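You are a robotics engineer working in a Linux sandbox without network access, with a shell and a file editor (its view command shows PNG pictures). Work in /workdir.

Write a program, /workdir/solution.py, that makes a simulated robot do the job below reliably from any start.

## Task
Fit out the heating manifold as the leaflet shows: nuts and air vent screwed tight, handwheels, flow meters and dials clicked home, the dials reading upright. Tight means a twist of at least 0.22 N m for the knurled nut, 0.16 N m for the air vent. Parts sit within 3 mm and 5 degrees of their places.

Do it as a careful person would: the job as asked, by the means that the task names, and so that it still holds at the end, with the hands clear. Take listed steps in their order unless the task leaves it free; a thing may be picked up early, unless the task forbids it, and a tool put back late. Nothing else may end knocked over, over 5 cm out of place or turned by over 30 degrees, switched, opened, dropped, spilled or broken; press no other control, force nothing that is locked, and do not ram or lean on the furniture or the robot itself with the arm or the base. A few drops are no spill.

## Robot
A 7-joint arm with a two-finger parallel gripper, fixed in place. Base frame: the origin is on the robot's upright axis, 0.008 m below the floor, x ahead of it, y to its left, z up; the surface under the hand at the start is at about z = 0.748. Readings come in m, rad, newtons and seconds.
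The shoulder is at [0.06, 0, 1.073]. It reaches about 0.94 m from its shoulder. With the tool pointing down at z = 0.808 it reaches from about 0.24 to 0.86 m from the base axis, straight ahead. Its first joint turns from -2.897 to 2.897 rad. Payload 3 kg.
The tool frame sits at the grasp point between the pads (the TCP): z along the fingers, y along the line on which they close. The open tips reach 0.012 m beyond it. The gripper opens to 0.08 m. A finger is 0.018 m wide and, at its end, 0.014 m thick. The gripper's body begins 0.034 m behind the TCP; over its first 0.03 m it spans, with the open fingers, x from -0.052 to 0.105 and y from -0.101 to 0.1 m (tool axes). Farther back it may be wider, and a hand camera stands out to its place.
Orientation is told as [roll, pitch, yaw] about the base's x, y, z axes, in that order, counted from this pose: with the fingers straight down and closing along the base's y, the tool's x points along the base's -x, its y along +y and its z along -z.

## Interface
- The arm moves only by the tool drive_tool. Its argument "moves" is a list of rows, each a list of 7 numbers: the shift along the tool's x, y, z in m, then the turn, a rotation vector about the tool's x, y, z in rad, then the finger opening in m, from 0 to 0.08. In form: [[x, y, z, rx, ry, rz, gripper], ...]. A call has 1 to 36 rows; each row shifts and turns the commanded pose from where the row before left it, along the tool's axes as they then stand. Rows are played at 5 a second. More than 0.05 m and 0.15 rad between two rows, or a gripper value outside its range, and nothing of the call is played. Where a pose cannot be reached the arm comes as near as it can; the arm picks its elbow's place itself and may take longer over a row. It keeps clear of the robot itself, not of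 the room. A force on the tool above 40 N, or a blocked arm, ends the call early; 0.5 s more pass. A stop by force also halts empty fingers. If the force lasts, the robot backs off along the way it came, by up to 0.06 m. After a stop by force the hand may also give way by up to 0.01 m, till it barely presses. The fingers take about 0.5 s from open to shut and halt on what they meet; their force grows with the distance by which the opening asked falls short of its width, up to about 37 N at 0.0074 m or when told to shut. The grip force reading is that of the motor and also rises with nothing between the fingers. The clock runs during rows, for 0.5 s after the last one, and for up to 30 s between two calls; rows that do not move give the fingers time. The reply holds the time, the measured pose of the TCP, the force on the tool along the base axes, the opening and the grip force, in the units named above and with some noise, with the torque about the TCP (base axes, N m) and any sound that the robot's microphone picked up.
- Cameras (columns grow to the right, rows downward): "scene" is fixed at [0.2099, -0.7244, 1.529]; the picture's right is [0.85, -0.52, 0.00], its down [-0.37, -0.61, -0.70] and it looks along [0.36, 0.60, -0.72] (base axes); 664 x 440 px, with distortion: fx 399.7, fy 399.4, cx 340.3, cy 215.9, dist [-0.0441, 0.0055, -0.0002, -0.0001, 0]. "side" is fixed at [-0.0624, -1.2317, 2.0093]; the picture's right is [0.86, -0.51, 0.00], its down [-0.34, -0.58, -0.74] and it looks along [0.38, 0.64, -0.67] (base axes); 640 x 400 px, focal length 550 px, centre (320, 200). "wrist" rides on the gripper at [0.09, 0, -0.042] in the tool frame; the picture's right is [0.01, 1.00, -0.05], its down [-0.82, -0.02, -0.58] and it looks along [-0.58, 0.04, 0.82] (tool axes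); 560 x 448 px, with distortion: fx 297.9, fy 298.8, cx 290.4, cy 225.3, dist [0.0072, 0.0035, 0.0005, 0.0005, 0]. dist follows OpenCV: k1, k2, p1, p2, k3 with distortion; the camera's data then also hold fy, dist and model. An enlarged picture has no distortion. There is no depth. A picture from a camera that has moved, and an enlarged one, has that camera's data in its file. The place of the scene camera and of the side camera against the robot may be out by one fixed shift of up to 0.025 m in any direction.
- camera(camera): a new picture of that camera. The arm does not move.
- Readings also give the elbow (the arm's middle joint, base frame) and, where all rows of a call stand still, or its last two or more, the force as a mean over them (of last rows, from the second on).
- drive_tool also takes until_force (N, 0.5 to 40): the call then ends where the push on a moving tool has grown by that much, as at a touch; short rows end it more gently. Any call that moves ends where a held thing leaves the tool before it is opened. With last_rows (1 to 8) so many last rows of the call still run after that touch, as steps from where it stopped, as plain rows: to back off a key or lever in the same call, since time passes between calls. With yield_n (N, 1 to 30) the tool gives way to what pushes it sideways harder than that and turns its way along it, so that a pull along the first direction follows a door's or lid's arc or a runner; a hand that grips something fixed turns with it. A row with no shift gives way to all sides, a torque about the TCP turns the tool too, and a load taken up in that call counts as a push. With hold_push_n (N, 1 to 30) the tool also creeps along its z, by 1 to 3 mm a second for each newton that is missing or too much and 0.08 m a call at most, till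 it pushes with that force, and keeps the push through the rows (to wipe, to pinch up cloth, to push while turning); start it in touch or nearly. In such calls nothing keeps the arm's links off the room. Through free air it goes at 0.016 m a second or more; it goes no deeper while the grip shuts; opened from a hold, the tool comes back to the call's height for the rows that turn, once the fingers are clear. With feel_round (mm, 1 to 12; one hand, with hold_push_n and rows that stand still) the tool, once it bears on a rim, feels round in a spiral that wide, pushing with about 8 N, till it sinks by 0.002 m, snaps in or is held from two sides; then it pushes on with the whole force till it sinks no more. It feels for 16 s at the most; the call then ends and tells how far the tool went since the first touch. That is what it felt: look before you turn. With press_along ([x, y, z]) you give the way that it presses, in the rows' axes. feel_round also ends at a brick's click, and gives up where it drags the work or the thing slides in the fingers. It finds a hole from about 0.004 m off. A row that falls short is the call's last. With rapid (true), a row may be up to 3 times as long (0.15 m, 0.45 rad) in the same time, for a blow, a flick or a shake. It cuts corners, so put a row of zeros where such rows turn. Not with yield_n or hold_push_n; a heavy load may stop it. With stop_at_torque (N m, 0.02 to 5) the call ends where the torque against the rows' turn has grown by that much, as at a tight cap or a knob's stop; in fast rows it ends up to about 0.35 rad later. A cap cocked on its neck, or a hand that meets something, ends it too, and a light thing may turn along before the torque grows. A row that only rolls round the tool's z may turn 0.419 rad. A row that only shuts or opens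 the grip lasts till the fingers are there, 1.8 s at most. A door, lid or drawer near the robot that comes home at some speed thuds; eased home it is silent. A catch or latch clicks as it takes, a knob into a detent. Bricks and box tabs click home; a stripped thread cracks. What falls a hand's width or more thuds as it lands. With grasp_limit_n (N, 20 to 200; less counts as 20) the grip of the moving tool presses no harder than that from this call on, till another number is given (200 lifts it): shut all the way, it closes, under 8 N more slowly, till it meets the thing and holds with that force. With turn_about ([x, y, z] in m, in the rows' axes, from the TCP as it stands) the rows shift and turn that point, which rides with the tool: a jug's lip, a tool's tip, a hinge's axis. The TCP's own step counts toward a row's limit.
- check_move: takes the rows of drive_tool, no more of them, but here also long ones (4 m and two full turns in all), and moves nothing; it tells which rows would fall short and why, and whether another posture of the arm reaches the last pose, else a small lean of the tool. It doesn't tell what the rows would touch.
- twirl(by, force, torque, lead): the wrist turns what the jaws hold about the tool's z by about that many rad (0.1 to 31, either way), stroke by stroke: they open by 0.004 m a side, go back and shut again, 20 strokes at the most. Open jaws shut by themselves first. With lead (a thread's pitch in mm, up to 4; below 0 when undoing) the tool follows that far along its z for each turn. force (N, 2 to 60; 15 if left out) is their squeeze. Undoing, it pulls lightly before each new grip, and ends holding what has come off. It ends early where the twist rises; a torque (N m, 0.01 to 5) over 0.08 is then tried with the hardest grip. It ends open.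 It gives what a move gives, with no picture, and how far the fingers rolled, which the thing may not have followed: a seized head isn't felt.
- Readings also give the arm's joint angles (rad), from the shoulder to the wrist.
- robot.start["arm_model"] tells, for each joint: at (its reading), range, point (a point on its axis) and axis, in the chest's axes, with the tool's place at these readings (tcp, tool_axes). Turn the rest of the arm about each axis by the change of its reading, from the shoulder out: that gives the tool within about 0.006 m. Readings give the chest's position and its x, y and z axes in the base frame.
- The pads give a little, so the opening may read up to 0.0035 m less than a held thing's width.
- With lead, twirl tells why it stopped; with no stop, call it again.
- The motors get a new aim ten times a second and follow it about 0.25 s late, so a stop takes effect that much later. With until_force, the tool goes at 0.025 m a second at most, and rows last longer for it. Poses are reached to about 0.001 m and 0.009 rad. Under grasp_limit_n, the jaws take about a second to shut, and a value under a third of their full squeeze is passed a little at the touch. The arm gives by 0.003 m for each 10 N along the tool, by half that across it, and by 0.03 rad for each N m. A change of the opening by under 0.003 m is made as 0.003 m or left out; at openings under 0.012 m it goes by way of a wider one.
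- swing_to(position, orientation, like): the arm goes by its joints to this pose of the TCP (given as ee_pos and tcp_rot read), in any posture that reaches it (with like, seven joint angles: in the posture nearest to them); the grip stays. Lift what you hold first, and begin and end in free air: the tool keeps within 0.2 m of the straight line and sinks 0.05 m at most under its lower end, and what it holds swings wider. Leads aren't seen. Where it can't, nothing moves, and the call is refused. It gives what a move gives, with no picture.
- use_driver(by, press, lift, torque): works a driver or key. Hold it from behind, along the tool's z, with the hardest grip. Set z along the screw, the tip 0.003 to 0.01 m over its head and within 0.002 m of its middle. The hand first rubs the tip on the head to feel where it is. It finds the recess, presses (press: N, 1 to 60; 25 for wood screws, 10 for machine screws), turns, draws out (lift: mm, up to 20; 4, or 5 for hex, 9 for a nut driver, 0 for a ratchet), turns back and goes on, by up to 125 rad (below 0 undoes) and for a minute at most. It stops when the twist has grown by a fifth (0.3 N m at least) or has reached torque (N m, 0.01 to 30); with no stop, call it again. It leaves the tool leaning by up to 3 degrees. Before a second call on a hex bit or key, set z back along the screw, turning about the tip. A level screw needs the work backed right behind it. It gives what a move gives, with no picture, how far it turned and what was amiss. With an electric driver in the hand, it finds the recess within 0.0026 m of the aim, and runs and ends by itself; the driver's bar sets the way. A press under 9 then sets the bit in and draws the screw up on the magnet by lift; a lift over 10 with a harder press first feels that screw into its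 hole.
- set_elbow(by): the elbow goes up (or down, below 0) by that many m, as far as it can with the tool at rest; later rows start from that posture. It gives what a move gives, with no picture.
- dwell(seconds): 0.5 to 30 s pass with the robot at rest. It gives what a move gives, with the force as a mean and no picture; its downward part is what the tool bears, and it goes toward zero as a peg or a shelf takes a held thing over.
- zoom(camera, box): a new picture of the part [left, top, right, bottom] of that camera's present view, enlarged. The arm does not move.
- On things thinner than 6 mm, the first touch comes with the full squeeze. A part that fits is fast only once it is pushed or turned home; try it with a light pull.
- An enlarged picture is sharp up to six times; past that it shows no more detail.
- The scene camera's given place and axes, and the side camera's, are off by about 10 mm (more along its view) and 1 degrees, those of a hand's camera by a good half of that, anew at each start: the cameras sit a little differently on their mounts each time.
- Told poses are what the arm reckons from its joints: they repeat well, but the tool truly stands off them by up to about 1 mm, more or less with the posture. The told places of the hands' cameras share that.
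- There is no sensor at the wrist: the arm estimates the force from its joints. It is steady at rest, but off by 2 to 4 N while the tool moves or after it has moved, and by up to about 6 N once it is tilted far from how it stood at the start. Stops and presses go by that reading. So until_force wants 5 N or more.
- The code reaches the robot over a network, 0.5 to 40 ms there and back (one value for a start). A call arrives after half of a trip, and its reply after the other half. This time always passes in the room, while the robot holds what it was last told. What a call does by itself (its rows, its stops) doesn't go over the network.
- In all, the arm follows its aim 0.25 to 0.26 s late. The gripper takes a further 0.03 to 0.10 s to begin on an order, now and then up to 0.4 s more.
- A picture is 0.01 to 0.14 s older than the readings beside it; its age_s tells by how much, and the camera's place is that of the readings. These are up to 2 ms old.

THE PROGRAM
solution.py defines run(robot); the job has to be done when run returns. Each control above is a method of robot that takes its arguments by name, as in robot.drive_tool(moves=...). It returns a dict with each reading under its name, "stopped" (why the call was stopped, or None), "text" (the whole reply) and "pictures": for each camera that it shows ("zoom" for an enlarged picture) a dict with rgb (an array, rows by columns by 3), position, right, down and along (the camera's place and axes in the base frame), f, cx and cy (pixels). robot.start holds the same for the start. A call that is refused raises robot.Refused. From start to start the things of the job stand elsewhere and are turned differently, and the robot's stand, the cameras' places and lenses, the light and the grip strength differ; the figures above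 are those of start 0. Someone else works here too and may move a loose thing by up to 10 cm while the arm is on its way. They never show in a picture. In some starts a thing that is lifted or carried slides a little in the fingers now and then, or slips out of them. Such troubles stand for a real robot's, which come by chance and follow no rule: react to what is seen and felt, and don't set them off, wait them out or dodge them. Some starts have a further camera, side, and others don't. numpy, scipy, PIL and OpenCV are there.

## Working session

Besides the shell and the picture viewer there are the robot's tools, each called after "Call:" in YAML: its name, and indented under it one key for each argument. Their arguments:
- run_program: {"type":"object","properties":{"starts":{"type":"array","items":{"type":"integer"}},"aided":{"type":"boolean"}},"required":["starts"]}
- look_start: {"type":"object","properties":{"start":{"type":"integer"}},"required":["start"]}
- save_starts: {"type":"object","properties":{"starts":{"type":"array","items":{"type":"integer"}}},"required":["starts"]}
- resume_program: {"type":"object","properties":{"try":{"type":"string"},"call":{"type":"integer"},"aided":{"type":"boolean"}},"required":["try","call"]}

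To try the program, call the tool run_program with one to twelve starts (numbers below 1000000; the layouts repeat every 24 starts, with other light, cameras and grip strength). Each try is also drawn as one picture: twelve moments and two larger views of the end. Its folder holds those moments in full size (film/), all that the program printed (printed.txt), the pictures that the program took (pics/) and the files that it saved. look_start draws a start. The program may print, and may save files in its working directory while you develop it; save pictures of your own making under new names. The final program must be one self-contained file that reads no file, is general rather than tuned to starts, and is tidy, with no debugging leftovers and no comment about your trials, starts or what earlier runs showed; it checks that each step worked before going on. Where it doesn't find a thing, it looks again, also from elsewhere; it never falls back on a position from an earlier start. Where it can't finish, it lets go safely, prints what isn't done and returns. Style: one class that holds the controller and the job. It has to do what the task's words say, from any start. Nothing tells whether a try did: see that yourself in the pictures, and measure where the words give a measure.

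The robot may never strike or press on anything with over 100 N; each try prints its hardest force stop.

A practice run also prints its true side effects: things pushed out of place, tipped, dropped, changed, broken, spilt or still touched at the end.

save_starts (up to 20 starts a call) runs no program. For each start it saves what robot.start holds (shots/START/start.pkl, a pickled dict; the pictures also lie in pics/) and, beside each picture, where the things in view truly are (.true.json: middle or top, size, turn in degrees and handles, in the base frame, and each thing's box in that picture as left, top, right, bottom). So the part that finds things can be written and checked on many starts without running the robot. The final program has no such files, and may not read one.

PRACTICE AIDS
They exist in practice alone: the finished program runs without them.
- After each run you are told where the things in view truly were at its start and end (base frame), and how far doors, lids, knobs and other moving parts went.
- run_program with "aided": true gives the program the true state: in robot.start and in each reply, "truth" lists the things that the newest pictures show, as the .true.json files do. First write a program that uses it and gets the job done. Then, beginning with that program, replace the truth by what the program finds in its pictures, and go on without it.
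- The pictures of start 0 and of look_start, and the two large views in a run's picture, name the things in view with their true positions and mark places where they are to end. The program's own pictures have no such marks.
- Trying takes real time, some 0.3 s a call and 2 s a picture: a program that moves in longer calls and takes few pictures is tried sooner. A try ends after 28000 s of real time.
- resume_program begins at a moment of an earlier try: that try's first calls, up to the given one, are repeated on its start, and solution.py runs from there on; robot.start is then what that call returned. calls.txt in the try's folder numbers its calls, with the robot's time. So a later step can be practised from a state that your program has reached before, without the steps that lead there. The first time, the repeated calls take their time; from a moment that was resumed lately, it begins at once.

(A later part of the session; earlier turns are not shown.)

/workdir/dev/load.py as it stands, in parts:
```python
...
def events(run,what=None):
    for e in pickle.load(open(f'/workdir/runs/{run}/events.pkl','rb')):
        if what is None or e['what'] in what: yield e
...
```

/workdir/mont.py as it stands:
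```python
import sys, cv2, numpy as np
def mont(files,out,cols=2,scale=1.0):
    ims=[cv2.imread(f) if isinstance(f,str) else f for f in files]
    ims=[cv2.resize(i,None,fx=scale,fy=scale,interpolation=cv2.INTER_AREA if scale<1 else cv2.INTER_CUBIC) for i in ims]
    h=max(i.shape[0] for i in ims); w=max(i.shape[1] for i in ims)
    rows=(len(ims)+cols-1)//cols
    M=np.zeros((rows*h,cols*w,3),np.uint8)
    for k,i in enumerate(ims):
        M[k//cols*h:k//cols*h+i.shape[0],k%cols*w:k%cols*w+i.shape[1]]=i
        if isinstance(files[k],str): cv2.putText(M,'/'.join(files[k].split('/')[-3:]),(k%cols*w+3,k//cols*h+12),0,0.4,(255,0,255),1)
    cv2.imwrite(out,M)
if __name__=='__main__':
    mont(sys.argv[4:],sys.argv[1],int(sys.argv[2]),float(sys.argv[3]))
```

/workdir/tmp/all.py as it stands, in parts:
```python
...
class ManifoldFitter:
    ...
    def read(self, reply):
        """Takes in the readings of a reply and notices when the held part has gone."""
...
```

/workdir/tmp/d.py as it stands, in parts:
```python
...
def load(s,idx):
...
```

```bash
cd /workdir && cat src/d_plan.py src/e_job.py
```

```text
    # ---- Planning

    def cells(self, points):
        """Rows and columns of the height map under points."""
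        index = np.int32((points[..., :2] - self.origin[:2] + MAP_REACH) / CELL + 0.5)
        index = np.clip(index, 0, int(2 * MAP_REACH / CELL))
        return index[..., 1], index[..., 0]

    def map_obstacles(self, without=None):
        """Maps the height of all but one part above the bench, and picks free spots on it."""
        heights = np.zeros((int(2 * MAP_REACH / CELL) + 1,) * 2, np.float32)
        slices = []
        for solid in self.fixtures + self.blocks:
            first, second = np.triu_indices(len(solid))
            points = np.linspace(solid[first], solid[second], 50).reshape(-1, 3)
            levels = np.arange(solid[:, 2].max(), solid[:, 2].min(), -0.005)
            slices += [(level, points[points[:, 2] > level - 0.008]) for level in levels]
        for level, points in sorted(slices, key=lambda item: item[0]):
            hull = cv2.convexHull(np.stack(self.cells(points)[::-1], 1))
            cv2.fillConvexPoly(heights, hull, level - self.origin[2])
        for part in self.parts + self.fitted:
            if part is not without:
                points = self.body(part, every=1)
                np.maximum.at(heights, self.cells(points), points[:, 2] - self.origin[2])
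        self.heights = []
        for margin in MARGINS:
            disc = cv2.getStructuringElement(cv2.MORPH_ELLIPSE, (2 * round(margin / CELL) + 1,) * 2)
            self.heights.append(cv2.dilate(heights + np.float32(margin) * (heights > 0), disc))
        space = cv2.distanceTransform(np.uint8(heights == 0), cv2.DIST_L2, 3) * CELL
        spots = self.origin + box_points([(-350, 350, -230, -50, 0, 0)], 20) @ self.frame.T * MM
        merit = (np.minimum(space[self.cells(spots)], 0.11)
                 - 0.2 * np.abs(np.linalg.norm(spots[:, :2], axis=1) - 0.5))
        self.spots = []
        for _ in range(4):
            self.spots.append(spots[merit.argmax()])
            merit[np.linalg.norm(spots - self.spots[-1], axis=1) < 0.07] = -1

    def room(self, points):
        """How many of the margins lie between these points and the obstacles."""
        if self.heights is None:
            return len(MARGINS)
        cells, levels = self.cells(points), points[:, 2] - self.origin[2]
        return next((count for count in range(len(MARGINS), 0, -1)
                     if (levels > self.heights[count - 1][cells]).all()), 0)

    def fingers(self, opening):
        finger = self.finger_points + Y * opening / 2
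        return np.r_[finger, finger * [1, -1, 1]]

    def hand_room(self, position, axes, opening):
        """The room round the hand, from 0 (touching) to 3; its body needs more than a finger."""
        fingers = self.room(position + self.fingers(opening) @ axes.T)
        return fingers and max(0, min(fingers, self.room(
            position - 0.003 * Z + self.hand_points @ axes.T) - 2))

    def reach(self, position, axes, from_above=True):
        """The best posture in which to come to a pose, and its cost; None if there is none."""
        postures = inverse(position, axes)
        starts = inverse(self.overhead(position, axes), axes) if from_above else postures
        if not len(postures) or not len(starts):
            return None
        _, _, elbows, wrists = forward(postures)
        slack = np.minimum(postures - JOINT_RANGE[:, 0], JOINT_RANGE[:, 1] - postures)
        costs = (np.abs(postures) @ [0, 0, 0.5, 0, 0.15, 0, 0]
                 + 3 * np.maximum(0.4 - slack, 0).sum(1) + 3 * np.maximum(1 - postures[:, 3], 0))
        ball = unit(box_points([(-1, 1, -1, 1, -1, -0.1)], 0.5)) * 0.065
        for index in np.argsort(costs)[:6]:
            changes = np.abs(starts - postures[index]).max(1)
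            links = np.r_[np.linspace(elbows[index], wrists[index], 6),
                          [position - WRIST_TO_TOOL[2] * axes[:, 2]]]
            if changes.min() < 0.9 and self.room((links[:, None] + ball).reshape(-1, 3)) > 3:
                return Record(posture=starts[changes.argmin()], cost=costs[index])
        return None

    def grips(self, part):
        """Tool poses in which the pads hold a resting part well, free of obstacles or not."""
        holds = [(2 * radius, *band) for radius, *band in KINDS[part.kind].holds]
        if part.tilt % 180:
            ways = list(itertools.product((0, 180), (0, 8, -8, 16, -16), holds))
            length = PROFILES[part.kind][-1][1]
            ways += [(yaw, 0, (length, None, None, length / 2)) for yaw in (90, 270)]
            bearing = part.pose[2]
        else:
            ways = list(itertools.product(range(0, 360, 15), (0,), holds))
            bearing = heading(getattr(part, 'up', self.frame[:, 1]))
        for (yaw, roll, (width, low, high, level)), pitch, gap in itertools.product(
                ways, range(-50, 51, 5), (0.007, 0.003)):
            axes = (rotation(part.axis * np.radians(roll)) @ turn(2, bearing + np.radians(yaw))
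                    @ turn(1, np.radians(pitch)) @ DOWN)
            opening = min(width * self.scale + 2 * gap, WIDE_OPEN)
            position = part.foot + part.axis * level * self.scale
            depth = np.abs(axes[2]) @ [0.009, opening / 2 + 0.014, FINGERTIP]
            position = position + unit(Z - axes[:, 1] * axes[2, 1]) * max(
                0, self.origin[2] + depth + 0.002 - position[2])
            foot, axis = (part.foot - position) @ axes, part.axis @ axes
            contact = 8
            if low is not None:
                band = foot + np.arange(low + 0.5, high)[:, None] * axis * self.scale
                contact = (np.abs(band[:, ::2] - [0, 0.0025]) < 0.0085).all(1).sum()
            if contact >= 5:
                cost = (0.15 * max(0, 12 - contact) + abs(roll) / 12 + abs(pitch) / 60
                        + 0.7 * (gap < 0.005) + (angle_between(self.axes, axes) > 0.35))
                yield Record(kind=part.kind, position=position, axes=axes, opening=opening,
                             width=width * self.scale, foot=foot, axis=axis, cost=cost,
                             up=turn(2, bearing) @ X @ axes, level=level, tilt=part.tilt)

    def placing(self, grip, target):
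        """The best pose in which a grip brings its part to a seat, or at some tilt to the bench.

        The target has the part's foot (None for any free spot) and its tilt (None for as it lay).
        """
        lean = np.arctan2(grip.axis[0], -grip.axis[2])
        if target.tilt is None:
            attitude, tilt = grip.axes, grip.tilt
        else:
            tilt = target.tilt
            attitude = turn(1, lean - np.copysign(np.radians(tilt), lean)) @ DOWN
        yaws = np.radians(np.arange(-180, 180, 20))
        if target.foot is not None and grip.kind in DIALS:
            yaws = [-heading(attitude @ grip.up)]
        for spot in self.spots if target.foot is None else [target.foot]:
            options = []
            for yaw in yaws:
                axes = turn(2, heading(self.frame[:, 1]) + yaw) @ attitude
                foot, cost = spot, 0.25 * abs(yaw)
                if target.foot is None:
                    pose = np.r_[spot[:2], heading(axes @ grip.axis)]
                    (foot,), (axis,) = self.resting(grip.kind, tilt, pose[None])
                    cost = 2 * abs(axis @ self.frame[:, 1])
                position = foot - axes @ grip.foot
                room = self.hand_room(position + 0.001 * Z, axes, grip.width + 0.012)
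                reach = room and self.reach(position, axes)
                if reach:
                    options.append(Record(position=position, axes=axes, posture=reach.posture,
                                          cost=cost + reach.cost - 0.8 * room))
            if options:
                return min(options, key=lambda option: option.cost)
        return None

    @staticmethod
    def suits(grip, target):
        """Whether a grip is of the sort that can serve a target."""
        lean = np.degrees(np.arccos(np.clip(-grip.axis[2], -1, 1)))
        if target.tilt is None:
            return True
        if abs(grip.axis[1]) > 0.5:
            return False
        if target.foot is None:
            return abs(lean - target.tilt) < 66
        return lean < 80 and grip.level > 30 if grip.kind == 'flow meter' else lean < 1

    def plan(self, part, seat):
        """A grip and a target for a part: its seat if possible, else a better lie on the bench."""
        self.map_obstacles(without=part)
        targets = [Record(foot=seat, tilt=0), Record(foot=None, tilt=0)]
        targets += [Record(foot=None, tilt=90)] * (part.tilt == 180)
        targets += [Record(foot=None, tilt=None)]
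        grips = sorted(self.grips(part), key=lambda grip: grip.cost)
        for rank, (least, target) in enumerate(itertools.product((2, 1), targets)):
            best = None
            for grip in grips:
                if not self.suits(grip, target) or best and grip.cost > best.cost:
                    continue
                if not hasattr(grip, 'room'):
                    grip.room = self.hand_room(grip.position, grip.axes, grip.opening)
                    grip.reach = grip.room and self.reach(grip.position, grip.axes)
                if grip.room < least or not grip.reach:
                    continue
                cost = grip.cost + grip.reach.cost + 0.8 * (3 - grip.room)
                place = not (best and cost > best.cost) and self.placing(grip, target)
                if place and not (best and cost + place.cost + 2.4 > best.cost):
                    best = Record(part=part, grip=grip, target=target, cost=cost + place.cost + 2.4)
            if best:
                best.cost += 10 * rank
                return best
        return None

    def lookout(self, grip):
        """A place on the way to a grip from which the camera looks steeply down on the part."""
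        top = self.overhead(grip.position, grip.axes)
        eye, along = self.camera @ grip.axes.T
        for distance, share in itertools.product((0.115, 0.14, 0.17, 0.2), (1, 0.5)):
            sight = grip.position + np.arange(0.015, distance, CELL)[:, None] * unit(share * Z - along)
            position = sight[-1] - eye
            above = np.r_[top[:2], position[2]]
            way = np.r_[np.linspace(top, position, 8), np.linspace(position, above, 8)]
            if position[2] > self.origin[2] + 0.08 and self.room(sight) > 1 and all(
                    self.hand_room(point, grip.axes, grip.opening) > 2 for point in way):
                return position
        return top

    # ---- Taking and setting down

    def approach(self, kind, seat):
        """Brings the hand over a part of a kind until a close look bears out a plan for it."""
        parts = [part for part in self.parts if part.kind == kind]
        for looks in range(5):
            plans = list(filter(None, (self.plan(part, seat) for part in parts)))
            if not plans:
                break
            plan = min(plans, key=lambda plan: plan.cost)
            self.map_obstacles(without=plan.part)
            if looks and angle_between(self.axes, plan.grip.axes) < 0.35:
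                return plan
            self.rise()
            self.swing(plan.grip.reach.posture)
            self.set_jaws(plan.grip.opening)
            self.go(self.lookout(plan.grip), plan.grip.axes)
            parts = [self.inspect(plan.part)]
        raise RuntimeError(f'no {kind} was found that the fingers can get at')

    def take(self, part, grip):
        """Lowers the open fingers round a part, closes them on it and lifts it."""
        self.jaws = grip.opening
        self.go(np.r_[grip.position[:2], self.position[2]], grip.axes, speed=0.08, within=0.0012)
        if self.feel_down(grip.position, force=10, speed=0.025):
            raise RuntimeError(f'the fingers met something beside the {grip.kind}')
        self.set_jaws(0)
        grip.foot[::2] = ((part.foot - self.position) @ self.axes)[::2]
        if not -0.005 < self.opening - grip.width < 0.003:
            self.set_jaws(grip.opening)
            raise RuntimeError(f'the fingers did not close on the {grip.kind}')
        self.parts = [other for other in self.parts if other is not part]
        self.held = grip
        self.rise()

    def carry(self, target, above):
        """Carries the held part to some height above its target; returns the final tool pose."""
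        place = self.placing(self.held, target)
        if not place:
            raise RuntimeError(f'there is no room to put the {self.held.kind} down')
        self.swing(place.posture)
        self.go(place.position + above * Z, place.axes, speed=0.1)
        return place

    def release(self):
        self.held = None
        self.set_jaws(self.opening + 0.013)
        self.rise()

    def set_down(self, tilt):
        """Puts the held part on a free spot of the bench, at a tilt or else as it lay."""
        grip = self.held
        place = self.carry(Record(foot=None, tilt=tilt), 0.025)
        self.feel_down(place.position - 0.004 * Z, force=6)
        axis = self.axes @ grip.axis
        middle = self.position + self.axes @ grip.foot + axis * middle_of(grip.kind) * self.scale
        tilt, pose = grip.tilt if tilt is None else tilt, np.r_[middle[:2], heading(axis)]
        (foot,), (axis,) = self.resting(grip.kind, tilt, pose[None])
        self.parts.append(Record(kind=grip.kind, tilt=tilt, pose=pose, foot=foot, axis=axis,
                                 evidence=0))
        self.release()

    # ---- Fitting

    def foot_height(self, grip):
        """The height of the gripped part's foot above the bench, in nominal millimetres."""
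        return (self.position + self.axes @ grip.foot - self.origin)[2] / self.scale

    def enter(self, target, station):
        """Lowers the held part onto its seat, trying close by if it stops on the rim."""
        grip, kind = self.held, KINDS[self.held.kind]
        place = self.carry(target, (kind.meet - kind.home + 20) * self.scale)
        view = self.look()
        seat = self.seats.get(station, self.on_manifold([*station, 0]))
        if kind.seat:
            seen, edges = self.centre_on_edges(view, kind.seat, seat, 0.0025)
            self.seats[station] = seat = seen if edges > 0.7 else seat
        axes = rotation(np.cross(place.axes @ grip.axis, Z)) @ place.axes
        rings = [turn(2, np.arange(count) / count * 2 * np.pi) @ X * radius
                 for radius, count in ((0, 1), (0.0014, 6), (0.0028, 12))]
        for base in seat - axes @ grip.foot + np.concatenate(rings):
            start = base + (kind.meet + 4) * self.scale * Z
            self.go(np.r_[self.position[:2], max(start[2], self.position[2])], speed=0.04)
            self.go(start, axes, speed=0.03, within=0.001)
            self.feel_down(base + (kind.home - 1) * self.scale * Z, force=7)
            if self.foot_height(grip) < kind.entered:
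                return
        raise RuntimeError(f'the {grip.kind} did not go onto its seat')

    def screw_tight(self):
        """Turns the held part until the twist has risen, and checks that it has gone down."""
        grip, kind, self.held = self.held, KINDS[self.held.kind], None
        for _ in range(3):
            reply = self.read(self.robot.twirl(by=28, force=20, torque=kind.twist, lead=1.5))
            if reply['stopped']:
                break
        tight = 'twist' in str(reply['stopped']) and self.foot_height(grip) < kind.home + 2.5
        self.set_jaws(grip.width + 0.012)
        self.rise()
        if not tight:
            raise RuntimeError(f'the {grip.kind} did not screw tight')

    def click_home(self):
        """Presses the held part until it clicks, if need be with the closed fingertips."""
        grip, self.sounds = self.held, ''
        self.feel_down(self.position - 0.018 * Z, force=28, speed=0.006)
        top = self.position + self.axes @ grip.foot + PROFILES[grip.kind][-1][1] * self.scale * Z
        self.release()
        if 'snap' not in self.sounds:
            self.visit(self.overhead(top, DOWN), heading(self.frame[:, 1]))
            self.set_jaws(0)
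            self.go(top + (FINGERTIP + 0.025) * Z, within=0.001)
            self.feel_down(top - 0.008 * Z, force=32, speed=0.006)
            self.rise()
        if 'snap' not in self.sounds:
            raise RuntimeError(f'the {grip.kind} did not click')

    def fit(self, kind, station):
        """Fetches a part and fixes it at its station; after a mishap it looks the bench over."""
        seat, mishaps = self.on_manifold([*station, KINDS[kind].home]), 0
        for _ in range(12):
            try:
                plan = self.approach(kind, seat)
                self.take(plan.part, plan.grip)
                if plan.target.foot is not None:
                    self.enter(plan.target, station)
                    break
                self.set_down(plan.target.tilt)
            except (RuntimeError, self.robot.Refused):
                mishaps += 1
                if mishaps == 6:
                    raise
                self.empty_hand()
                self.survey(mishaps)
        else:
            raise RuntimeError(f'the {kind} could not be taken the right way round')
        {'loose': self.release, 'thread': self.screw_tight,
         'click': self.click_home}[KINDS[kind].fixing]()
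        self.fitted.append(Record(kind=kind, foot=seat, axis=Z))

    def empty_hand(self):
        """Lifts the hand clear and puts down what it holds."""
        self.rise()
        if self.held:
            self.set_down(None)

    # ---- The job

    def prepare(self):
        """Finds the manifold and all parts; returns the handwheels in the circuits' order."""
        overview = self.find_manifold()
        sightings = self.calibrate(overview)
        wheels = self.read_labels(self.remount(overview))
        self.fixtures = [self.on_manifold(box_corners(box)) for box in MANIFOLD]
        self.survey()
        self.adjust(sightings, self.touch_bench(), 1e-4)
        return wheels

    def run(self):
        steps = []
        try:
            wheels = self.prepare()
            steps += [(kind, (x, REAR)) for kind in ('valve insert', 'knurled nut')
                      for x in CIRCUITS]
            steps += [('air vent', (VENT_X, REAR))]
            steps += [(kind, (x, REAR)) for kind, x in zip(wheels, CIRCUITS)]
            steps += [('flow meter', (x, FRONT)) for x in CIRCUITS]
            steps += [(kind, (DIAL_X, y)) for kind, y in zip(DIALS, (REAR, FRONT))]
            for step in steps:
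                self.fit(*step)
        except (RuntimeError, self.robot.Refused) as trouble:
            left = ', '.join(kind for kind, _ in steps[len(self.fitted):]) or 'all parts'
            print(f'Stopped because {trouble}. Not fitted: {left}.')
            self.empty_hand()


def run(robot):
    ManifoldFitter(robot).run()
```

```bash
cd /workdir && cat dev/build.py dev/wrap.py dev/load.py dev/t_stock.py dev/tr.sh; cat exp/x1.py; ls runs
```

```text
import glob,sys
s=''.join(open(f).read() for f in sorted(glob.glob('/workdir/src/*.py')))
o=dict(a.split('=',1) for a in sys.argv[1:] if '=' in a)
if 'final' not in sys.argv: s+=open('/workdir/dev/wrap.py').read()+f"RESUME={o.get('resume')!r}\nUNTIL={o.get('until',99)}\n"+(open(o['extra']).read() if 'extra' in o else '')
compile(s,'x','exec'); open('/workdir/solution.py','w').write(s); print(s.count('\n'),'lines')


# ======== development harness ========
import pickle, time, traceback, copy, os
np.set_printoptions(precision=1, suppress=True, linewidth=250)
START = int(os.getcwd().split('start')[-1].split('_')[0]); LOG = open('trace.txt', 'w')
def log(*a): print(*a, file=LOG, flush=True)
class Spy:
    def __init__(s, r): s.r, s.start, s.Refused, s.n, s.t, s.pic, s.truth = r, r.start, r.Refused, 0, 0, None, None
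    def __getattr__(s, name):
        def call(**k):
            s.n += 1
            try: r = getattr(s.r, name)(**k)
            except s.Refused as e: log('      REFUSED', name, e); print('REFUSED', name, str(e)[:150]); raise
            if 'moves' in k: m = np.array(k['moves']); k = dict(k, moves='%d %s' % (len(m), m[:, :6].sum(0) * 1000))
            if name == 'swing_to': k = {'like': np.round(k['like'], 2).tolist(), 'dq': round(float(np.abs(np.array(r['joint angles']) - k['like']).max()), 2)}
            s.t = r.get('t', s.t)
            if r.get('pictures'): s.pic = dict(list(r['pictures'].values())[0]); s.pic['rgb'] = None; s.pic['n'] = s.n; s.truth = r.get('truth')
            x = {a: b for a, b in r.items() if 'stopped' not in a and a not in ('text', 't', 'ee_pos', 'tcp_rot', 'force', 'moment', 'opening', 'grasp_force', 'joint angles', 'elbow', 'chest position', 'chest axes', 'pictures', 'truth', "joints allow a turn about the tool's z of", 'mean force', 'stops so far')}
            log('     ', s.n, s.t, name, *k.values(), '>', *([np.array(r['ee_pos']) * 1000, 'F', r['force'], 'Mz', r['moment'][2], 'o', r['opening'], r['grasp_force'], (r['stopped'] or '')[:60], x or ''] if 'ee_pos' in r else []))
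            if 'heard' in r and r['heard'] != 'snap' and 'snap' not in str(r['heard']): print('heard', r['heard'], s.n)
            return r
        return call
def state(f): return copy.deepcopy({k: v for k, v in f.__dict__.items() if k not in ('robot', 'heights', 'finger_points', 'hand_points', 'notes', 'events')})
class Dev(ManifoldFitter):
    notes = []; events = []
    def wanted(s, *a): return True
    def note(s, *a): log('  ', *a)
    def event(s, what, st, **k):
        s.events.append(dict(k, what=what, state=st, pic=s.robot.pic, truth=s.robot.truth)); pickle.dump(s.events, open('events.pkl', 'wb'))
    def local(s, p): return (p - s.origin) @ s.frame / s.scale
    def look(s):
        v = super().look(); fr = traceback.extract_stack(); who = fr[-3].name if fr[-2].name == 'visit' else fr[-2].name
        s.event(who, state(s)); return v
    def inspect(s, t):
        s.target = t; p = super().inspect(t); s.note('inspect', p.kind, p.tilt, 'moved', (p.pose - t.pose) * [1000, 1000, 57], 'e%.2f c%.1f' % (p.edges, p.colours), len(s.parts)); return p
    def survey(s, *a):
        t = time.process_time(); super().survey(*a); m = ' '.join(sorted(p.kind[:3] + (str(p.tilt) if p.tilt != KINDS[p.kind].rests[0] else '') for p in s.parts))
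        s.note('survey', m, '%.0fs' % (time.process_time() - t))
        if len(s.parts) + len(s.fitted) != 15 or len(s.blocks) != 2 or any(c.isdigit() for c in m): print('survey', s.robot.n, len(s.blocks), m)
    def approach(s, *a):
        p = super().approach(*a); g = p.grip
        s.note('plan', g.kind, s.local(p.part.foot), 'room', g.room, 'pitch %.0f' % np.degrees(np.arccos(-g.axes[2, 2])), 'level', g.level, 'to', 'seat' if p.target.foot is not None else p.target.tilt); return p
    def find_in_hand(s, v, g, *a):
        f, ax = g.foot.copy(), g.axis.copy(); e = super().find_in_hand(v, g, *a); s.note('in hand', (g.foot - f) * 1000, np.degrees(np.cross(ax, g.axis)), e); return e
    def feel_down(s, *a, **k):
        r = super().feel_down(*a, **k); s.pecks = getattr(s, 'pecks', 0) + 1
        if s.held: s.note('foot', s.local(s.position + s.axes @ s.held.foot), r)
        return r
    def enter(s, t, st):
        s.pecks = 0; s.station = st
        try: super().enter(t, st)
        finally:
            s.note('seat', s.local(s.seats[st]) if st in s.seats else None, 'pecks', s.pecks); s.notes.append('e%d' % s.pecks)
    def move(s, p, *a, **k):
        r = super().move(p, *a, **k)
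        if not r: log('          err', (s.position - p) * 1000, Rotation.from_matrix(s.aim[1].T @ s.axes).as_rotvec() * 1000)
        return r
    def set_down(s, *a): s.notes.append('s'); return super().set_down(*a)
    def empty_hand(s):
        import sys
        e = sys.exc_info()[1]
        if e: s.note('TROUBLE', e); print('trouble', s.robot.n, str(e)[:100])
        return super().empty_hand()
    def fit(s, kind, st):
        if any(p.kind == kind and np.allclose(s.local(p.foot)[:2], st, atol=5) for p in s.fitted): return
        if len(s.fitted) >= UNTIL or not s.wanted(kind, st): return
        pickle.dump(state(s), open('state%d.pkl' % len(s.fitted), 'wb')); log('STEP', len(s.fitted), kind, st, 'after call', s.robot.n, 't', s.robot.t)
        s.notes.append('|' + kind[:3]); super().fit(kind, st)
    def prepare(s):
        if RESUME:
            s.__dict__.update(pickle.load(open(RESUME, 'rb'))); s.read(s.robot.start); s.map_obstacles(); return list(WHEEL_COLOURS)
        return super().prepare()
def run(robot):
    f = Dev(Spy(robot)); t = time.time()
    try: f.run()
    except Exception: print(traceback.format_exc()[-900:])
    print(''.join(f.notes), 'fitted', len(f.fitted), 't %.0f real %.0f cpu %.0f' % (f.robot.t, time.time() - t, time.process_time()), 'yaw %.1f' % np.degrees(heading(f.frame[:, 0])))
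    pickle.dump(state(f), open('end.pkl', 'wb'))
import glob,sys,pickle,time,os
sys.path[:0]=['/workdir']
os.environ.setdefault('OPENBLAS_NUM_THREADS','1')
SRC=''.join(open(f).read() for f in sorted(glob.glob('/workdir/src/*.py')))
open('/workdir/tmp/all.py','w').write(SRC)
exec(compile(SRC,'/workdir/tmp/all.py','exec'))
from mont import mont
np.set_printoptions(precision=2,suppress=True,linewidth=200)
def kind_of(t): return {'dial thermometer':'thermometer'}.get(t['name'],t['name'])
def reading(p,R,o,q=None): return {'ee_pos':p,'tcp_rot':Rotation.from_matrix(R@DOWN).as_euler('xyz'),'opening':o,'joint angles':q if q is not None else np.zeros(7),'stopped':None,'pictures':{'wrist':{'position':p+R@[.087,0,-.043],'along':R@[-.58,0,.82]}}}
def draw(f,v,parts,k=1,solids=()):
    im=cv2.resize(v.rgb[...,::-1],None,fx=k,fy=k,interpolation=cv2.INTER_CUBIC)
    for p in parts:
        P=f.outline(v,p.kind,p.foot,p.axis)[0]; q=np.int32((project(v,P[in_picture(v,P)])+.5)*k); im[q[:,1],q[:,0]]=(255,0,255)
    for s in solids:
        cv2.drawContours(im,[c*k for c in cv2.findContours(np.uint8(silhouette(v,[s])),0,1)[0]],-1,(0,0,255))
    return im
def events(run,what=None):
    for e in pickle.load(open(f'/workdir/runs/{run}/events.pkl','rb')):
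        if what is None or e['what'] in what: yield e
def restore(run,e):
    f=ManifoldFitter.__new__(ManifoldFitter); f.finger_points=box_points(FINGER,4.6)*MM; f.hand_points=box_points(HAND,10)*MM; f.heights=None; f.__dict__.update(e['state'])
    pic=dict(e['pic']); pic['rgb']=cv2.imread(pic_file(run,pic['n']))[...,::-1].copy()
    return f,f.view_of(pic)
def pic_file(run,n):
    N=[int(l.split()[0]) for l in open(f'/workdir/runs/{run}/trace.txt') if l.startswith('      ') and l.split()[0].isdigit() and l.split()[2] in ('camera','zoom')]
    F=sorted(glob.glob(f'/workdir/runs/{run}/pics/*.png'),key=lambda f:int(os.path.basename(f).split('_')[0]))
    return F[len(F)-len(N)+N.index(n)]
exec(open('/workdir/dev/load.py').read())
L=[]
for a in sys.argv[1:]:
    run,n=a.split(':'); E=[e for e in events(run,['survey']) if e['pic']['n']<=int(n)][-5:]
    R=[restore(run,e) for e in E]; f=R[-1][0]; V=[r[1] for r in R]; cr=f.credible
    def c(p):
        r=cr(p)
        if not r and p.evidence>400 or r and (p.tilt!=KINDS[p.kind].rests[0] or p.kind=='flow meter'): print('  ',r,p.kind,p.tilt,np.int32((p.foot-f.origin)@f.frame/MM)[:2],'%.0f c%.1f e%.2f'%(p.evidence,p.colours,p.edges))
        return r
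    f.credible=c; print(a); f.take_stock(V)
    L+=[draw(f,v,f.parts,1,f.blocks+f.fixtures[-1:]) for v in (V[0],V[4],V[3])]
mont(L,'tmp/a.png',3,1)
#!/bin/bash
# tr.sh run from to
awk -v a=$2 -v b=$3 '/^      [0-9]/{n=$1} n>=a&&n<=b' /workdir/runs/$1/trace.txt | sed 's/  */ /g; s/drive_tool/d/; s/stopped in row/stop/' | cut -c1-${4:-230}
WANT={1:[('valve insert',-60),('knurled nut',-60),('blue handwheel',-60)],25:[('flow meter',x) for x in CIRCUITS],49:[(k,DIAL_X) for k in DIALS],73:[('air vent',VENT_X)],0:[('air vent',VENT_X)],24:[('flow meter',x) for x in CIRCUITS]}
Dev.wanted=lambda s,k,st:(k,st[0]) in WANT[START]
def enter(self,target,station):
    grip, kind = self.held, KINDS[self.held.kind]; self.station=station
    place = self.carry(target, (kind.meet - kind.home + 20) * self.scale)
    view = self.look(); seat = self.on_manifold([*station, 0]); axes=place.axes
    offs=[(2,0),(0,-2),(-3,0),(0,3.5),(0,0)] if not any(p.kind==grip.kind for p in self.fitted) else [(0,0)]
    for o in offs:
        base=seat-axes@grip.foot+self.frame@[*o,0]*MM; start=base+(kind.meet+5)*self.scale*Z
        self.go(np.r_[self.aim[0][:2], max(start[2], self.position[2])], speed=0.04); self.go(start,axes,speed=.03,within=.001)
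        self.feel_down(base+(kind.home-1)*self.scale*Z,force=7); out=[self.local(self.position+self.axes@grip.foot)]
        for k in range(3):
            if self.foot_height(grip)<kind.entered: break
            t=self.robot.t; r=self.read(self.robot.drive_tool(moves=[[0]*7]*5,hold_push_n=8,feel_round=5,press_along=(-self.axes[2]).tolist()))
            out+=[self.local(self.position+self.axes@grip.foot),'%.0fs'%(self.robot.t-t)]; log('TEXT',r['stopped'])
        log('  FEEL',grip.kind,o,*out); self.look()
Dev.enter=enter
def twist(self,grip):
    self.set_jaws(0)
    for k in range(8):
        self.read(self.robot.drive_tool(moves=[[0,0,0,0,0,.02,0]]*4+[[0]*7]*3)); r=self.robot.dwell(seconds=.5)
        T=[t for t in self.robot.camera(camera='wrist')['truth'] if t['name']==grip.kind]; T.sort(key=lambda t:-t['centre'][2])
        log('  TWIST',k,r['moment'],r['tcp_rot'][2],T[0]['yaw'],T[0]['centre'],r['grasp_force'])
    self.set_jaws(grip.width+.012); r=self.robot.dwell(seconds=.5); log('  OPEN',r['moment'])
def screw_tight(self):
    grip, kind, self.held = self.held, KINDS[self.held.kind], None
    for _ in range(3):
        reply = self.read(self.robot.twirl(by=28, force=30, torque=kind.twist, lead=1.5))
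        T=[t for t in self.robot.camera(camera='wrist')['truth'] if t['name']==grip.kind]; T.sort(key=lambda t:-t['centre'][2]); log('  TWIRL',self.foot_height(grip),T[0]['yaw'],T[0]['centre'],self.joints[6],reply['text'][-400:].replace('\n',' '))
        if reply['stopped']: break
    twist(self,grip); self.rise()
Dev.screw_tight=screw_tight
002_start0
004_start0
005_start0
006_start0
006_start24
006_start48
007_start0
008_start0
008_start24
008_start48
009_start0
009_start1
009_start10
009_start11
009_start2
009_start27
009_start31
009_start4
009_start5
009_start6
009_start8
009_start9
010_start1
010_start7
011_start0
011_start1
011_start24
011_start25
011_start49
011_start73
012_start1
013_start73
014_start1
```

```bash
cd /workdir && cat exp/x2.py; cat dev/t_plan.py; grep -h -E "TWIRL|twirl" runs/011_start{1,73,0}/trace.txt runs/01[234]*/trace.txt | cut -c1-700
```

```text
def run(robot):
    R=Spy(robot); kind='knurled nut' if robot.start['ee_pos'][1]>.1 else 'air vent'
    def yaw():
        T=[t for t in R.camera(camera='wrist')['truth'] if t['name']==kind]; return max(T,key=lambda t:t['centre'][2])['yaw']
    R.drive_tool(moves=[[0,0,0,0,0,-.3,.045]]*12+[[0,0,.003,0,0,0,.045]]*3)
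    out=[]
    for k in range(18):
        a=R.drive_tool(moves=[[0]*7]*2+[[0,0,0,0,0,.02 if k else .12,0]]*4)
        b=R.drive_tool(moves=[[0]*6+[.04]]*2)
        out.append('%d:%.2f(%.2f)'%(yaw(),a['moment'][2]-b['moment'][2],b['moment'][2]))
    print(kind,a['grasp_force'],*out)
    for tq in (.3,.4,.5,.6):
        r=R.twirl(by=1,force=40,torque=tq); print(tq,r['stopped'],r['fingers rolled'],r['strokes'],yaw(),r['t'])
exec(open('/workdir/dev/load.py').read())
STEPS=[('valve insert',x,REAR) for x in CIRCUITS]+[('knurled nut',x,REAR) for x in CIRCUITS]+[('air vent',VENT_X,REAR)]+[(k,x,REAR) for k,x in zip(WHEEL_COLOURS,CIRCUITS)]+[('flow meter',x,FRONT) for x in CIRCUITS]+[(k,DIAL_X,y) for k,y in zip(DIALS,(REAR,FRONT))]
for s in map(int,sys.argv[1:]):
    f=ManifoldFitter(Record(start=reading([.5,0,1],DOWN,.08))); f.__dict__.update(pickle.load(open(f'tmp/world{s}.pkl','rb')))
    out=[];T=0
    for kind,x,y in STEPS:
        seat=f.on_manifold([x,y,KINDS[kind].home]); t0=time.time()
        P=[(f.plan(p,seat),p) for p in f.parts if p.kind==kind]; T=max(T,(time.time()-t0)/max(1,len(P)))
        if P:
            pl,p=min(P,key=lambda a:a[0].cost+10*(a[0].target.foot is None) if a[0] else 99)
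            w=np.int32((p.foot-f.origin)@f.frame/MM)[:2]
            if pl: out.append(f"{kind[:3]}{'' if pl.target.foot is not None else '>'+str(pl.target.tilt)} r{pl.grip.room} c{pl.cost:.1f} p{np.degrees(np.arccos(-pl.grip.axes[2,2])):.0f}"+(str(w) if pl.grip.room<3 else ''))
            else: out.append(f'{kind} NONE {w}')
            f.parts=[q for q in f.parts if q is not p]
        f.fitted.append(Record(kind=kind,foot=seat,axis=Z))
    print(s,'%.1fs'%T,' | '.join(out),flush=True)
      145 400.0 twirl 28 30 0.32 1.5 > [660.4 198.3 824.1] F [-0.4, -0.7, -2.0] Mz 0.04 o 0.0449 0.2  {'fingers rolled': 17.802, 'strokes': 7}
  TWIRL 71.45159164447738 -39.0 [0.661, 0.197, 0.814] 2.075  0.1983, 0.8241] tcp_rot: [0.016, 0.018, -2.019] force: [-0.4, -0.7, -2.0] mean force: [-0.43, -0.81, -1.79] moment: [-0.02, -0.06, 0.04] opening: 0.0449 grasp_force: 0.2 joint angles: [0.719, 0.646, -0.417, 1.897, 0.408, 0.658, 2.075] elbow: [0.27, 0.1403, 1.28] chest position: [0.0001, -0.0, 1.0728] chest axes: [[1.0, 0.0, 0.0], [0.0, 1.0, 0.0], [0.0, 0.0, 1.0]] fingers rolled: 17.802 strokes: 7
      147 468.8 twirl 28 30 0.32 1.5 > [660.8 197.5 823.7] F [1.1, 1.2, -0.9] Mz 0.07 o 0.0451 0.1 the twist at the wrist rose to the torque asked for {'fingers rolled': 4.136, 'strokes': 8}
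  TWIRL 71.02907549498187 -84.0 [0.661, 0.197, 0.813] -1.33 1, 1.2, -0.9] mean force: [1.09, 1.28, -0.87] moment: [-0.09, 0.12, 0.07] opening: 0.0451 grasp_force: 0.1 joint angles: [-0.026, 0.635, 0.356, 1.894, -0.332, 0.658, -1.33] elbow: [0.3111, 0.022, 1.2809] chest position: [0.0001, -0.0, 1.0728] chest axes: [[1.0, 0.0, 0.0], [0.0, 1.0, 0.0], [0.0, 0.0, 1.0]] fingers rolled: 4.136 strokes: 8 stopped: the twist at the wrist rose to the torque asked for
      94 266.7 twirl 28 30 0.26 1.5 > [681.2  27.1 838.8] F [-1.1, 0.1, 0.2] Mz 0.19 o 0.0452 0.0  {'fingers rolled': 18.151, 'strokes': 7}
  TWIRL 62.275045442172264 13.0 [0.681, 0.027, 0.825] 2.073 , 0.0271, 0.8388] tcp_rot: [-0.001, -0.002, -2.326] force: [-1.1, 0.1, 0.2] mean force: [-0.83, 0.14, 0.1] moment: [-0.33, 0.06, 0.19] opening: 0.0452 grasp_force: 0.0 joint angles: [0.546, 0.627, -0.525, 1.922, 0.464, 0.717, 2.073] elbow: [0.289, 0.0911, 1.2871] chest position: [0.0, -0.0001, 1.0729] chest axes: [[1.0, 0.0, 0.0], [0.0, 1.0, 0.0], [0.0, 0.0, 1.0]] fingers rolled: 18.151 strokes: 7
      96 286.8 twirl 28 30 0.26 1.5 > [680.9  26.7 838.9] F [0.0, -0.7, 0.2] Mz -0.1 o 0.0452 0.1 the twist at the wrist rose to the torque asked for {'fingers rolled': 0.192, 'strokes': 2}
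  TWIRL 62.380738108353405 -7.0 [0.681, 0.027, 0.825] -0.433  [0.0, -0.7, 0.2] mean force: [0.0, -0.79, 0.3] moment: [-0.05, 0.2, -0.1] opening: 0.0452 grasp_force: 0.1 joint angles: [0.037, 0.545, 0.007, 1.944, -0.017, 0.653, -0.433] elbow: [0.2941, 0.009, 1.301] chest position: [0.0, -0.0001, 1.0729] chest axes: [[1.0, 0.0, 0.0], [0.0, 1.0, 0.0], [0.0, 0.0, 1.0]] fingers rolled: 0.192 strokes: 2 stopped: the twist at the wrist rose to the torque asked for
      68 485.3 twirl 1 40 0.3 > [659.  201.  822.6] F [-0.3, 0.2, -1.9] Mz 0.07 o 0.0451 0.0  {'fingers rolled': 0.995, 'strokes': 3}
      70 508.1 twirl 1 40 0.4 > [659.7 198.2 823.1] F [-0.3, -0.2, -2.0] Mz 0.03 o 0.0449 0.1  {'fingers rolled': 0.995, 'strokes': 3}
      72 530.1 twirl 1 40 0.5 > [660.  198.9 823. ] F [-0.2, 0.4, -3.5] Mz 0.0 o 0.0451 0.0  {'fingers rolled': 0.995, 'strokes': 3}
      74 544.2 twirl 1 40 0.6 > [660.8 198.  822.8] F [0.1, 1.1, -0.9] Mz -0.02 o 0.0451 0.1  {'fingers rolled': 0.995, 'strokes': 2}
      68 348.7 twirl 1 40 0.3 > [681.8  26.2 836.6] F [-1.1, -0.7, -0.6] Mz 0.0 o 0.0456 0.0 the twist at the wrist rose to the torque asked for {'fingers rolled': 0.017, 'strokes': 2}
      70 361.2 twirl 1 40 0.4 > [681.7  25.9 836.6] F [-0.7, -0.1, 0.5] Mz 0.08 o 0.0462 0.0 the twist at the wrist rose to the torque asked for {'fingers rolled': 0.017, 'strokes': 2}
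      72 374.7 twirl 1 40 0.5 > [681.3  25.8 836.7] F [0.0, -0.4, 0.4] Mz -0.11 o 0.0452 0.1 the twist at the wrist rose to the torque asked for {'fingers rolled': 0.332, 'strokes': 2}
      74 381.6 twirl 1 40 0.6 > [680.6  25.7 837.4] F [-0.3, -0.9, 0.9] Mz 0.09 o 0.0456 0.1  {'fingers rolled': 0.995, 'strokes': 1}
      56 465.0 twirl 1 40 0.3 > [660.6 196.8 815.3] F [-0.5, 0.2, -2.5] Mz 0.09 o 0.0451 0.1  {'fingers rolled': 0.995, 'strokes': 1}
      58 486.7 twirl 1 40 0.4 > [661.  198.2 815.4] F [-0.1, -0.1, -0.9] Mz 0.01 o 0.0451 0.0  {'fingers rolled': 0.995, 'strokes': 3}
      60 500.5 twirl 1 40 0.5 > [660.6 198.7 815.3] F [-0.9, -1.0, -1.0] Mz -0.03 o 0.0451 0.1  {'fingers rolled': 0.995, 'strokes': 2}
      62 521.4 twirl 1 40 0.6 > [660.5 198.7 815.5] F [1.0, -0.6, -0.3] Mz 0.0 o 0.0454 0.0  {'fingers rolled': 0.995, 'strokes': 3}
```

View /workdir/start0/pics/000_scene.png

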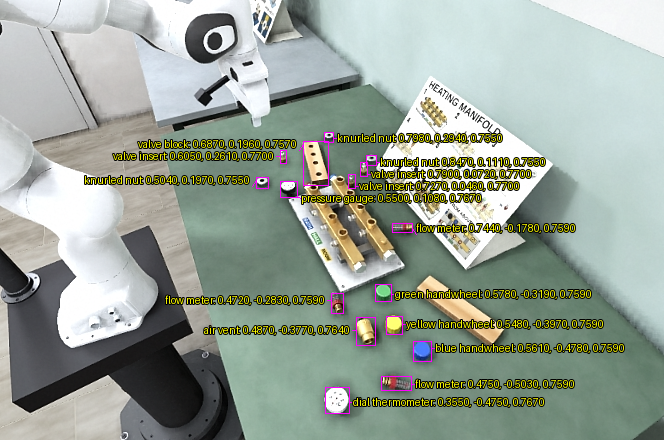

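```bash
cd /workdir && grep -n -E "survey|TROUBLE" runs/011_start{0,24,25,49}/trace.txt runs/010_start*/trace.txt | cut -c1-170; ls tmp/world* | wc -l; python - <<'E'
exec(open('/workdir/dev/load.py').read())
for r in ['011_start24','011_start25','011_start49','010_start7']:
    print(r,[e['pic']['n'] for e in events(r,['survey'])][4::5])
E
```

```text
runs/011_start0/trace.txt:38:   survey air blu flo flo gre knu knu knu knu90 pre the val val val yel 35s
runs/011_start0/trace.txt:85:   TROUBLE it found no way there; nothing moved
runs/011_start0/trace.txt:87:   TROUBLE it found no way there; nothing moved
runs/011_start24/trace.txt:38:   survey air blu flo flo flo gre knu knu knu pre the val val val yel 28s
runs/011_start24/trace.txt:62:   TROUBLE the flow meter slipped out of the fingers
runs/011_start24/trace.txt:82:   survey air blu flo flo flo gre knu knu knu pre the val val val yel 34s
runs/011_start24/trace.txt:222:   TROUBLE the arm fell short of a pose
runs/011_start24/trace.txt:246:   survey air blu flo gre knu knu knu pre the val val val yel 33s
runs/011_start24/trace.txt:255:   TROUBLE the arm fell short of a pose
runs/011_start24/trace.txt:276:   survey air blu flo gre knu knu knu pre the val val val yel 26s
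runs/011_start24/trace.txt:285:   TROUBLE the arm fell short of a pose
runs/011_start24/trace.txt:307:   survey air blu flo gre knu knu knu pre the val val val yel 26s
runs/011_start24/trace.txt:316:   TROUBLE the arm fell short of a pose
runs/011_start24/trace.txt:340:   survey air blu flo gre knu knu knu pre the val val val yel 25s
runs/011_start24/trace.txt:349:   TROUBLE the arm fell short of a pose
runs/011_start24/trace.txt:370:   survey air blu flo gre knu knu knu pre the val val val yel 17s
runs/011_start24/trace.txt:379:   TROUBLE the arm fell short of a pose
runs/011_start25/trace.txt:38:   survey air blu flo flo flo gre knu knu knu pre the val val val yel 24s
runs/011_start25/trace.txt:148:   TROUBLE it found no way there; nothing moved
runs/011_start25/trace.txt:174:   survey air blu flo gre knu knu knu pre the val val val yel 21s
runs/011_start25/trace.txt:212:   TROUBLE no flow meter was found that the fingers can get at
runs/011_start25/trace.txt:230:   survey air blu gre knu knu knu pre the val val val yel 20s
runs/011_start25/trace.txt:231:   TROUBLE no flow meter was found that the fingers can get at
runs/011_start25/trace.txt:249:   survey air blu flo gre knu knu knu pre the val val val yel 14s
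runs/011_start25/trace.txt:288:   TROUBLE it found no way there; nothing moved
runs/011_start25/trace.txt:314:   survey air blu flo gre knu knu knu pre the58 val val val yel 22s
runs/011_start25/trace.txt:358:   TROUBLE the flow meter did not click
runs/011_start49/trace.txt:38:   survey air blu flo flo flo gre knu knu knu pre the val val val yel 16s
runs/011_start49/trace.txt:140:   TROUBLE the thermometer slipped out of the fingers
runs/011_start49/trace.txt:160:   survey air blu flo flo flo gre knu knu knu the58 val val val yel 14s
runs/010_start1/trace.txt:37:   survey air blu flo flo flo gre knu knu knu pre the val val val yel 24s
runs/010_start1/trace.txt:240:   TROUBLE the knurled nut is no longer where it was seen
runs/010_start1/trace.txt:259:   survey air blu flo flo flo gre knu pre the yel 31s
runs/010_start7/trace.txt:35:   survey air blu flo flo flo gre knu knu knu pre the val val val yel 21s
runs/010_start7/trace.txt:232:   TROUBLE the knurled nut did not go onto its seat
runs/010_start7/trace.txt:255:   survey air blu flo flo flo gre knu knu knu pre the yel 21s
12
011_start24 [36, 68, 164, 187, 211, 236, 259]
011_start25 [36, 119, 158, 175, 220]
011_start49 [36, 109]
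010_start7 [34, 209]
```

```bash
cd /workdir && python dev/t_stock.py 011_start25:36 011_start25:158 011_start0:36 | cut -c1-100; sed -n 340,360p runs/011_start25/trace.txt | sed 's/  */ /g' | cut -c1-200
```

```text
011_start25:36
   True flow meter 99 [130 188] 7920 c3.9 e0.99
   True flow meter 99 [367 240] 4306 c3.9 e1.08
   True flow meter 99 [398 186] 3830 c3.5 e1.09
011_start25:158
011_start0:36
   True flow meter 99 [ 77 159] 8510 c3.1 e0.93
   True knurled nut 90 [ 188 -113] 2883 c1.7 e0.71
   True flow meter 99 [ 398 -117] 5765 c2.8 e0.91
   False flow meter 99 [ 225 -126] 1815 c2.1 e0.94
   False flow meter 99 [ 225 -126] 1793 c2.1 e0.94
 236 550.6 drive_tool 5 [0 0 0 0 0 0] 8 5 [0.7525988679917759, -0.0, 0.658479266110557] > [592. 72. 838.8] F [0.4, -1.5, 1.9] Mz -0.16 o 0.013 35.9 stopped in row 5: it sank and bears again, or is hel
TEXT stopped in row 5: it sank and bears again, or is held from two sides; the commanded pose is now the measured one
 FEEL flow meter (0, 0) [ 60.8 -40.1 72.8] [ 59.7 -40.1 58.9] 11s
 237 550.6 camera wrist >
 238 553.5 drive_tool 16 [14.4 -0.2 10.9 0. 0. 0. ] 28 > [592.1 71.9 838.7] F [-0.6, -1.5, 0.9] Mz -0.14 o 0.013 36.0 stopped in row 11: the force on the tool changed by as much 
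 foot [ 59.7 -39.8 58.9] True
 239 554.6 drive_tool 2 [0. 0. 0. 0. 0. 0.] > [591.4 72.7 837.5] F [0.7, -1.2, 2.0] Mz -0.22 o 0.0259 0.1 
 240 556.6 drive_tool 7 [-85.6 1.9 -71.7 0. 0. 0. ] > [591.2 73.5 950.2] F [0.1, -1.8, 0.9] Mz -0.29 o 0.0259 0.0 
 err [-0.2 0.8 1. ] [-1.9 2.1 -5.7]
 241 560.6 swing_to [0.14, 0.17, -0.0, 2.22, 0.0, 0.75, 0.03] 0.04 > [599.6 76.2 938.2] F [-0.6, -1.0, 0.7] Mz -0.25 o 0.0259 0.0 
 242 562.0 drive_tool 2 [0. 0. 0. 0. 0. 0.] > [599.6 76.3 938.2] F [-0.4, -0.9, 0.4] Mz -0.24 o 0.0795 0.0 
 243 562.0 camera wrist >
 244 563.4 drive_tool 2 [0. 0. 0. 0. 0. 0.] > [599.6 76.3 938.2] F [-0.6, -0.8, 0.8] Mz -0.24 o 0.0 28.0 
 245 564.8 drive_tool 4 [ 0. 0. 50.2 0. 0. 0. ] > [599.7 76. 887.9] F [0.2, -1.2, 1.6] Mz -0.33 o 0.0 28.0 
 err [-0.2 -0.2 0. ] [-3. -0. 3.5]
 246 571.6 drive_tool 36 [ 0. 0. 45. 0. 0. 0.] 32 > [599.7 76.5 864. ] F [-1.6, -0.7, 5.6] Mz -0.25 o 0.0 28.4 stopped in row 32: the force on the tool changed by as much 
 247 573.4 drive_tool 6 [ 0.2 0.3 -74.1 0. 0. 0. ] > [599.4 76.4 937.6] F [0.6, -0.4, 1.3] Mz -0.31 o 0.0 28.1 
 err [-0.3 -0.1 -0.5] [-3. -0. 3.5]
 TROUBLE the flow meter did not click
```

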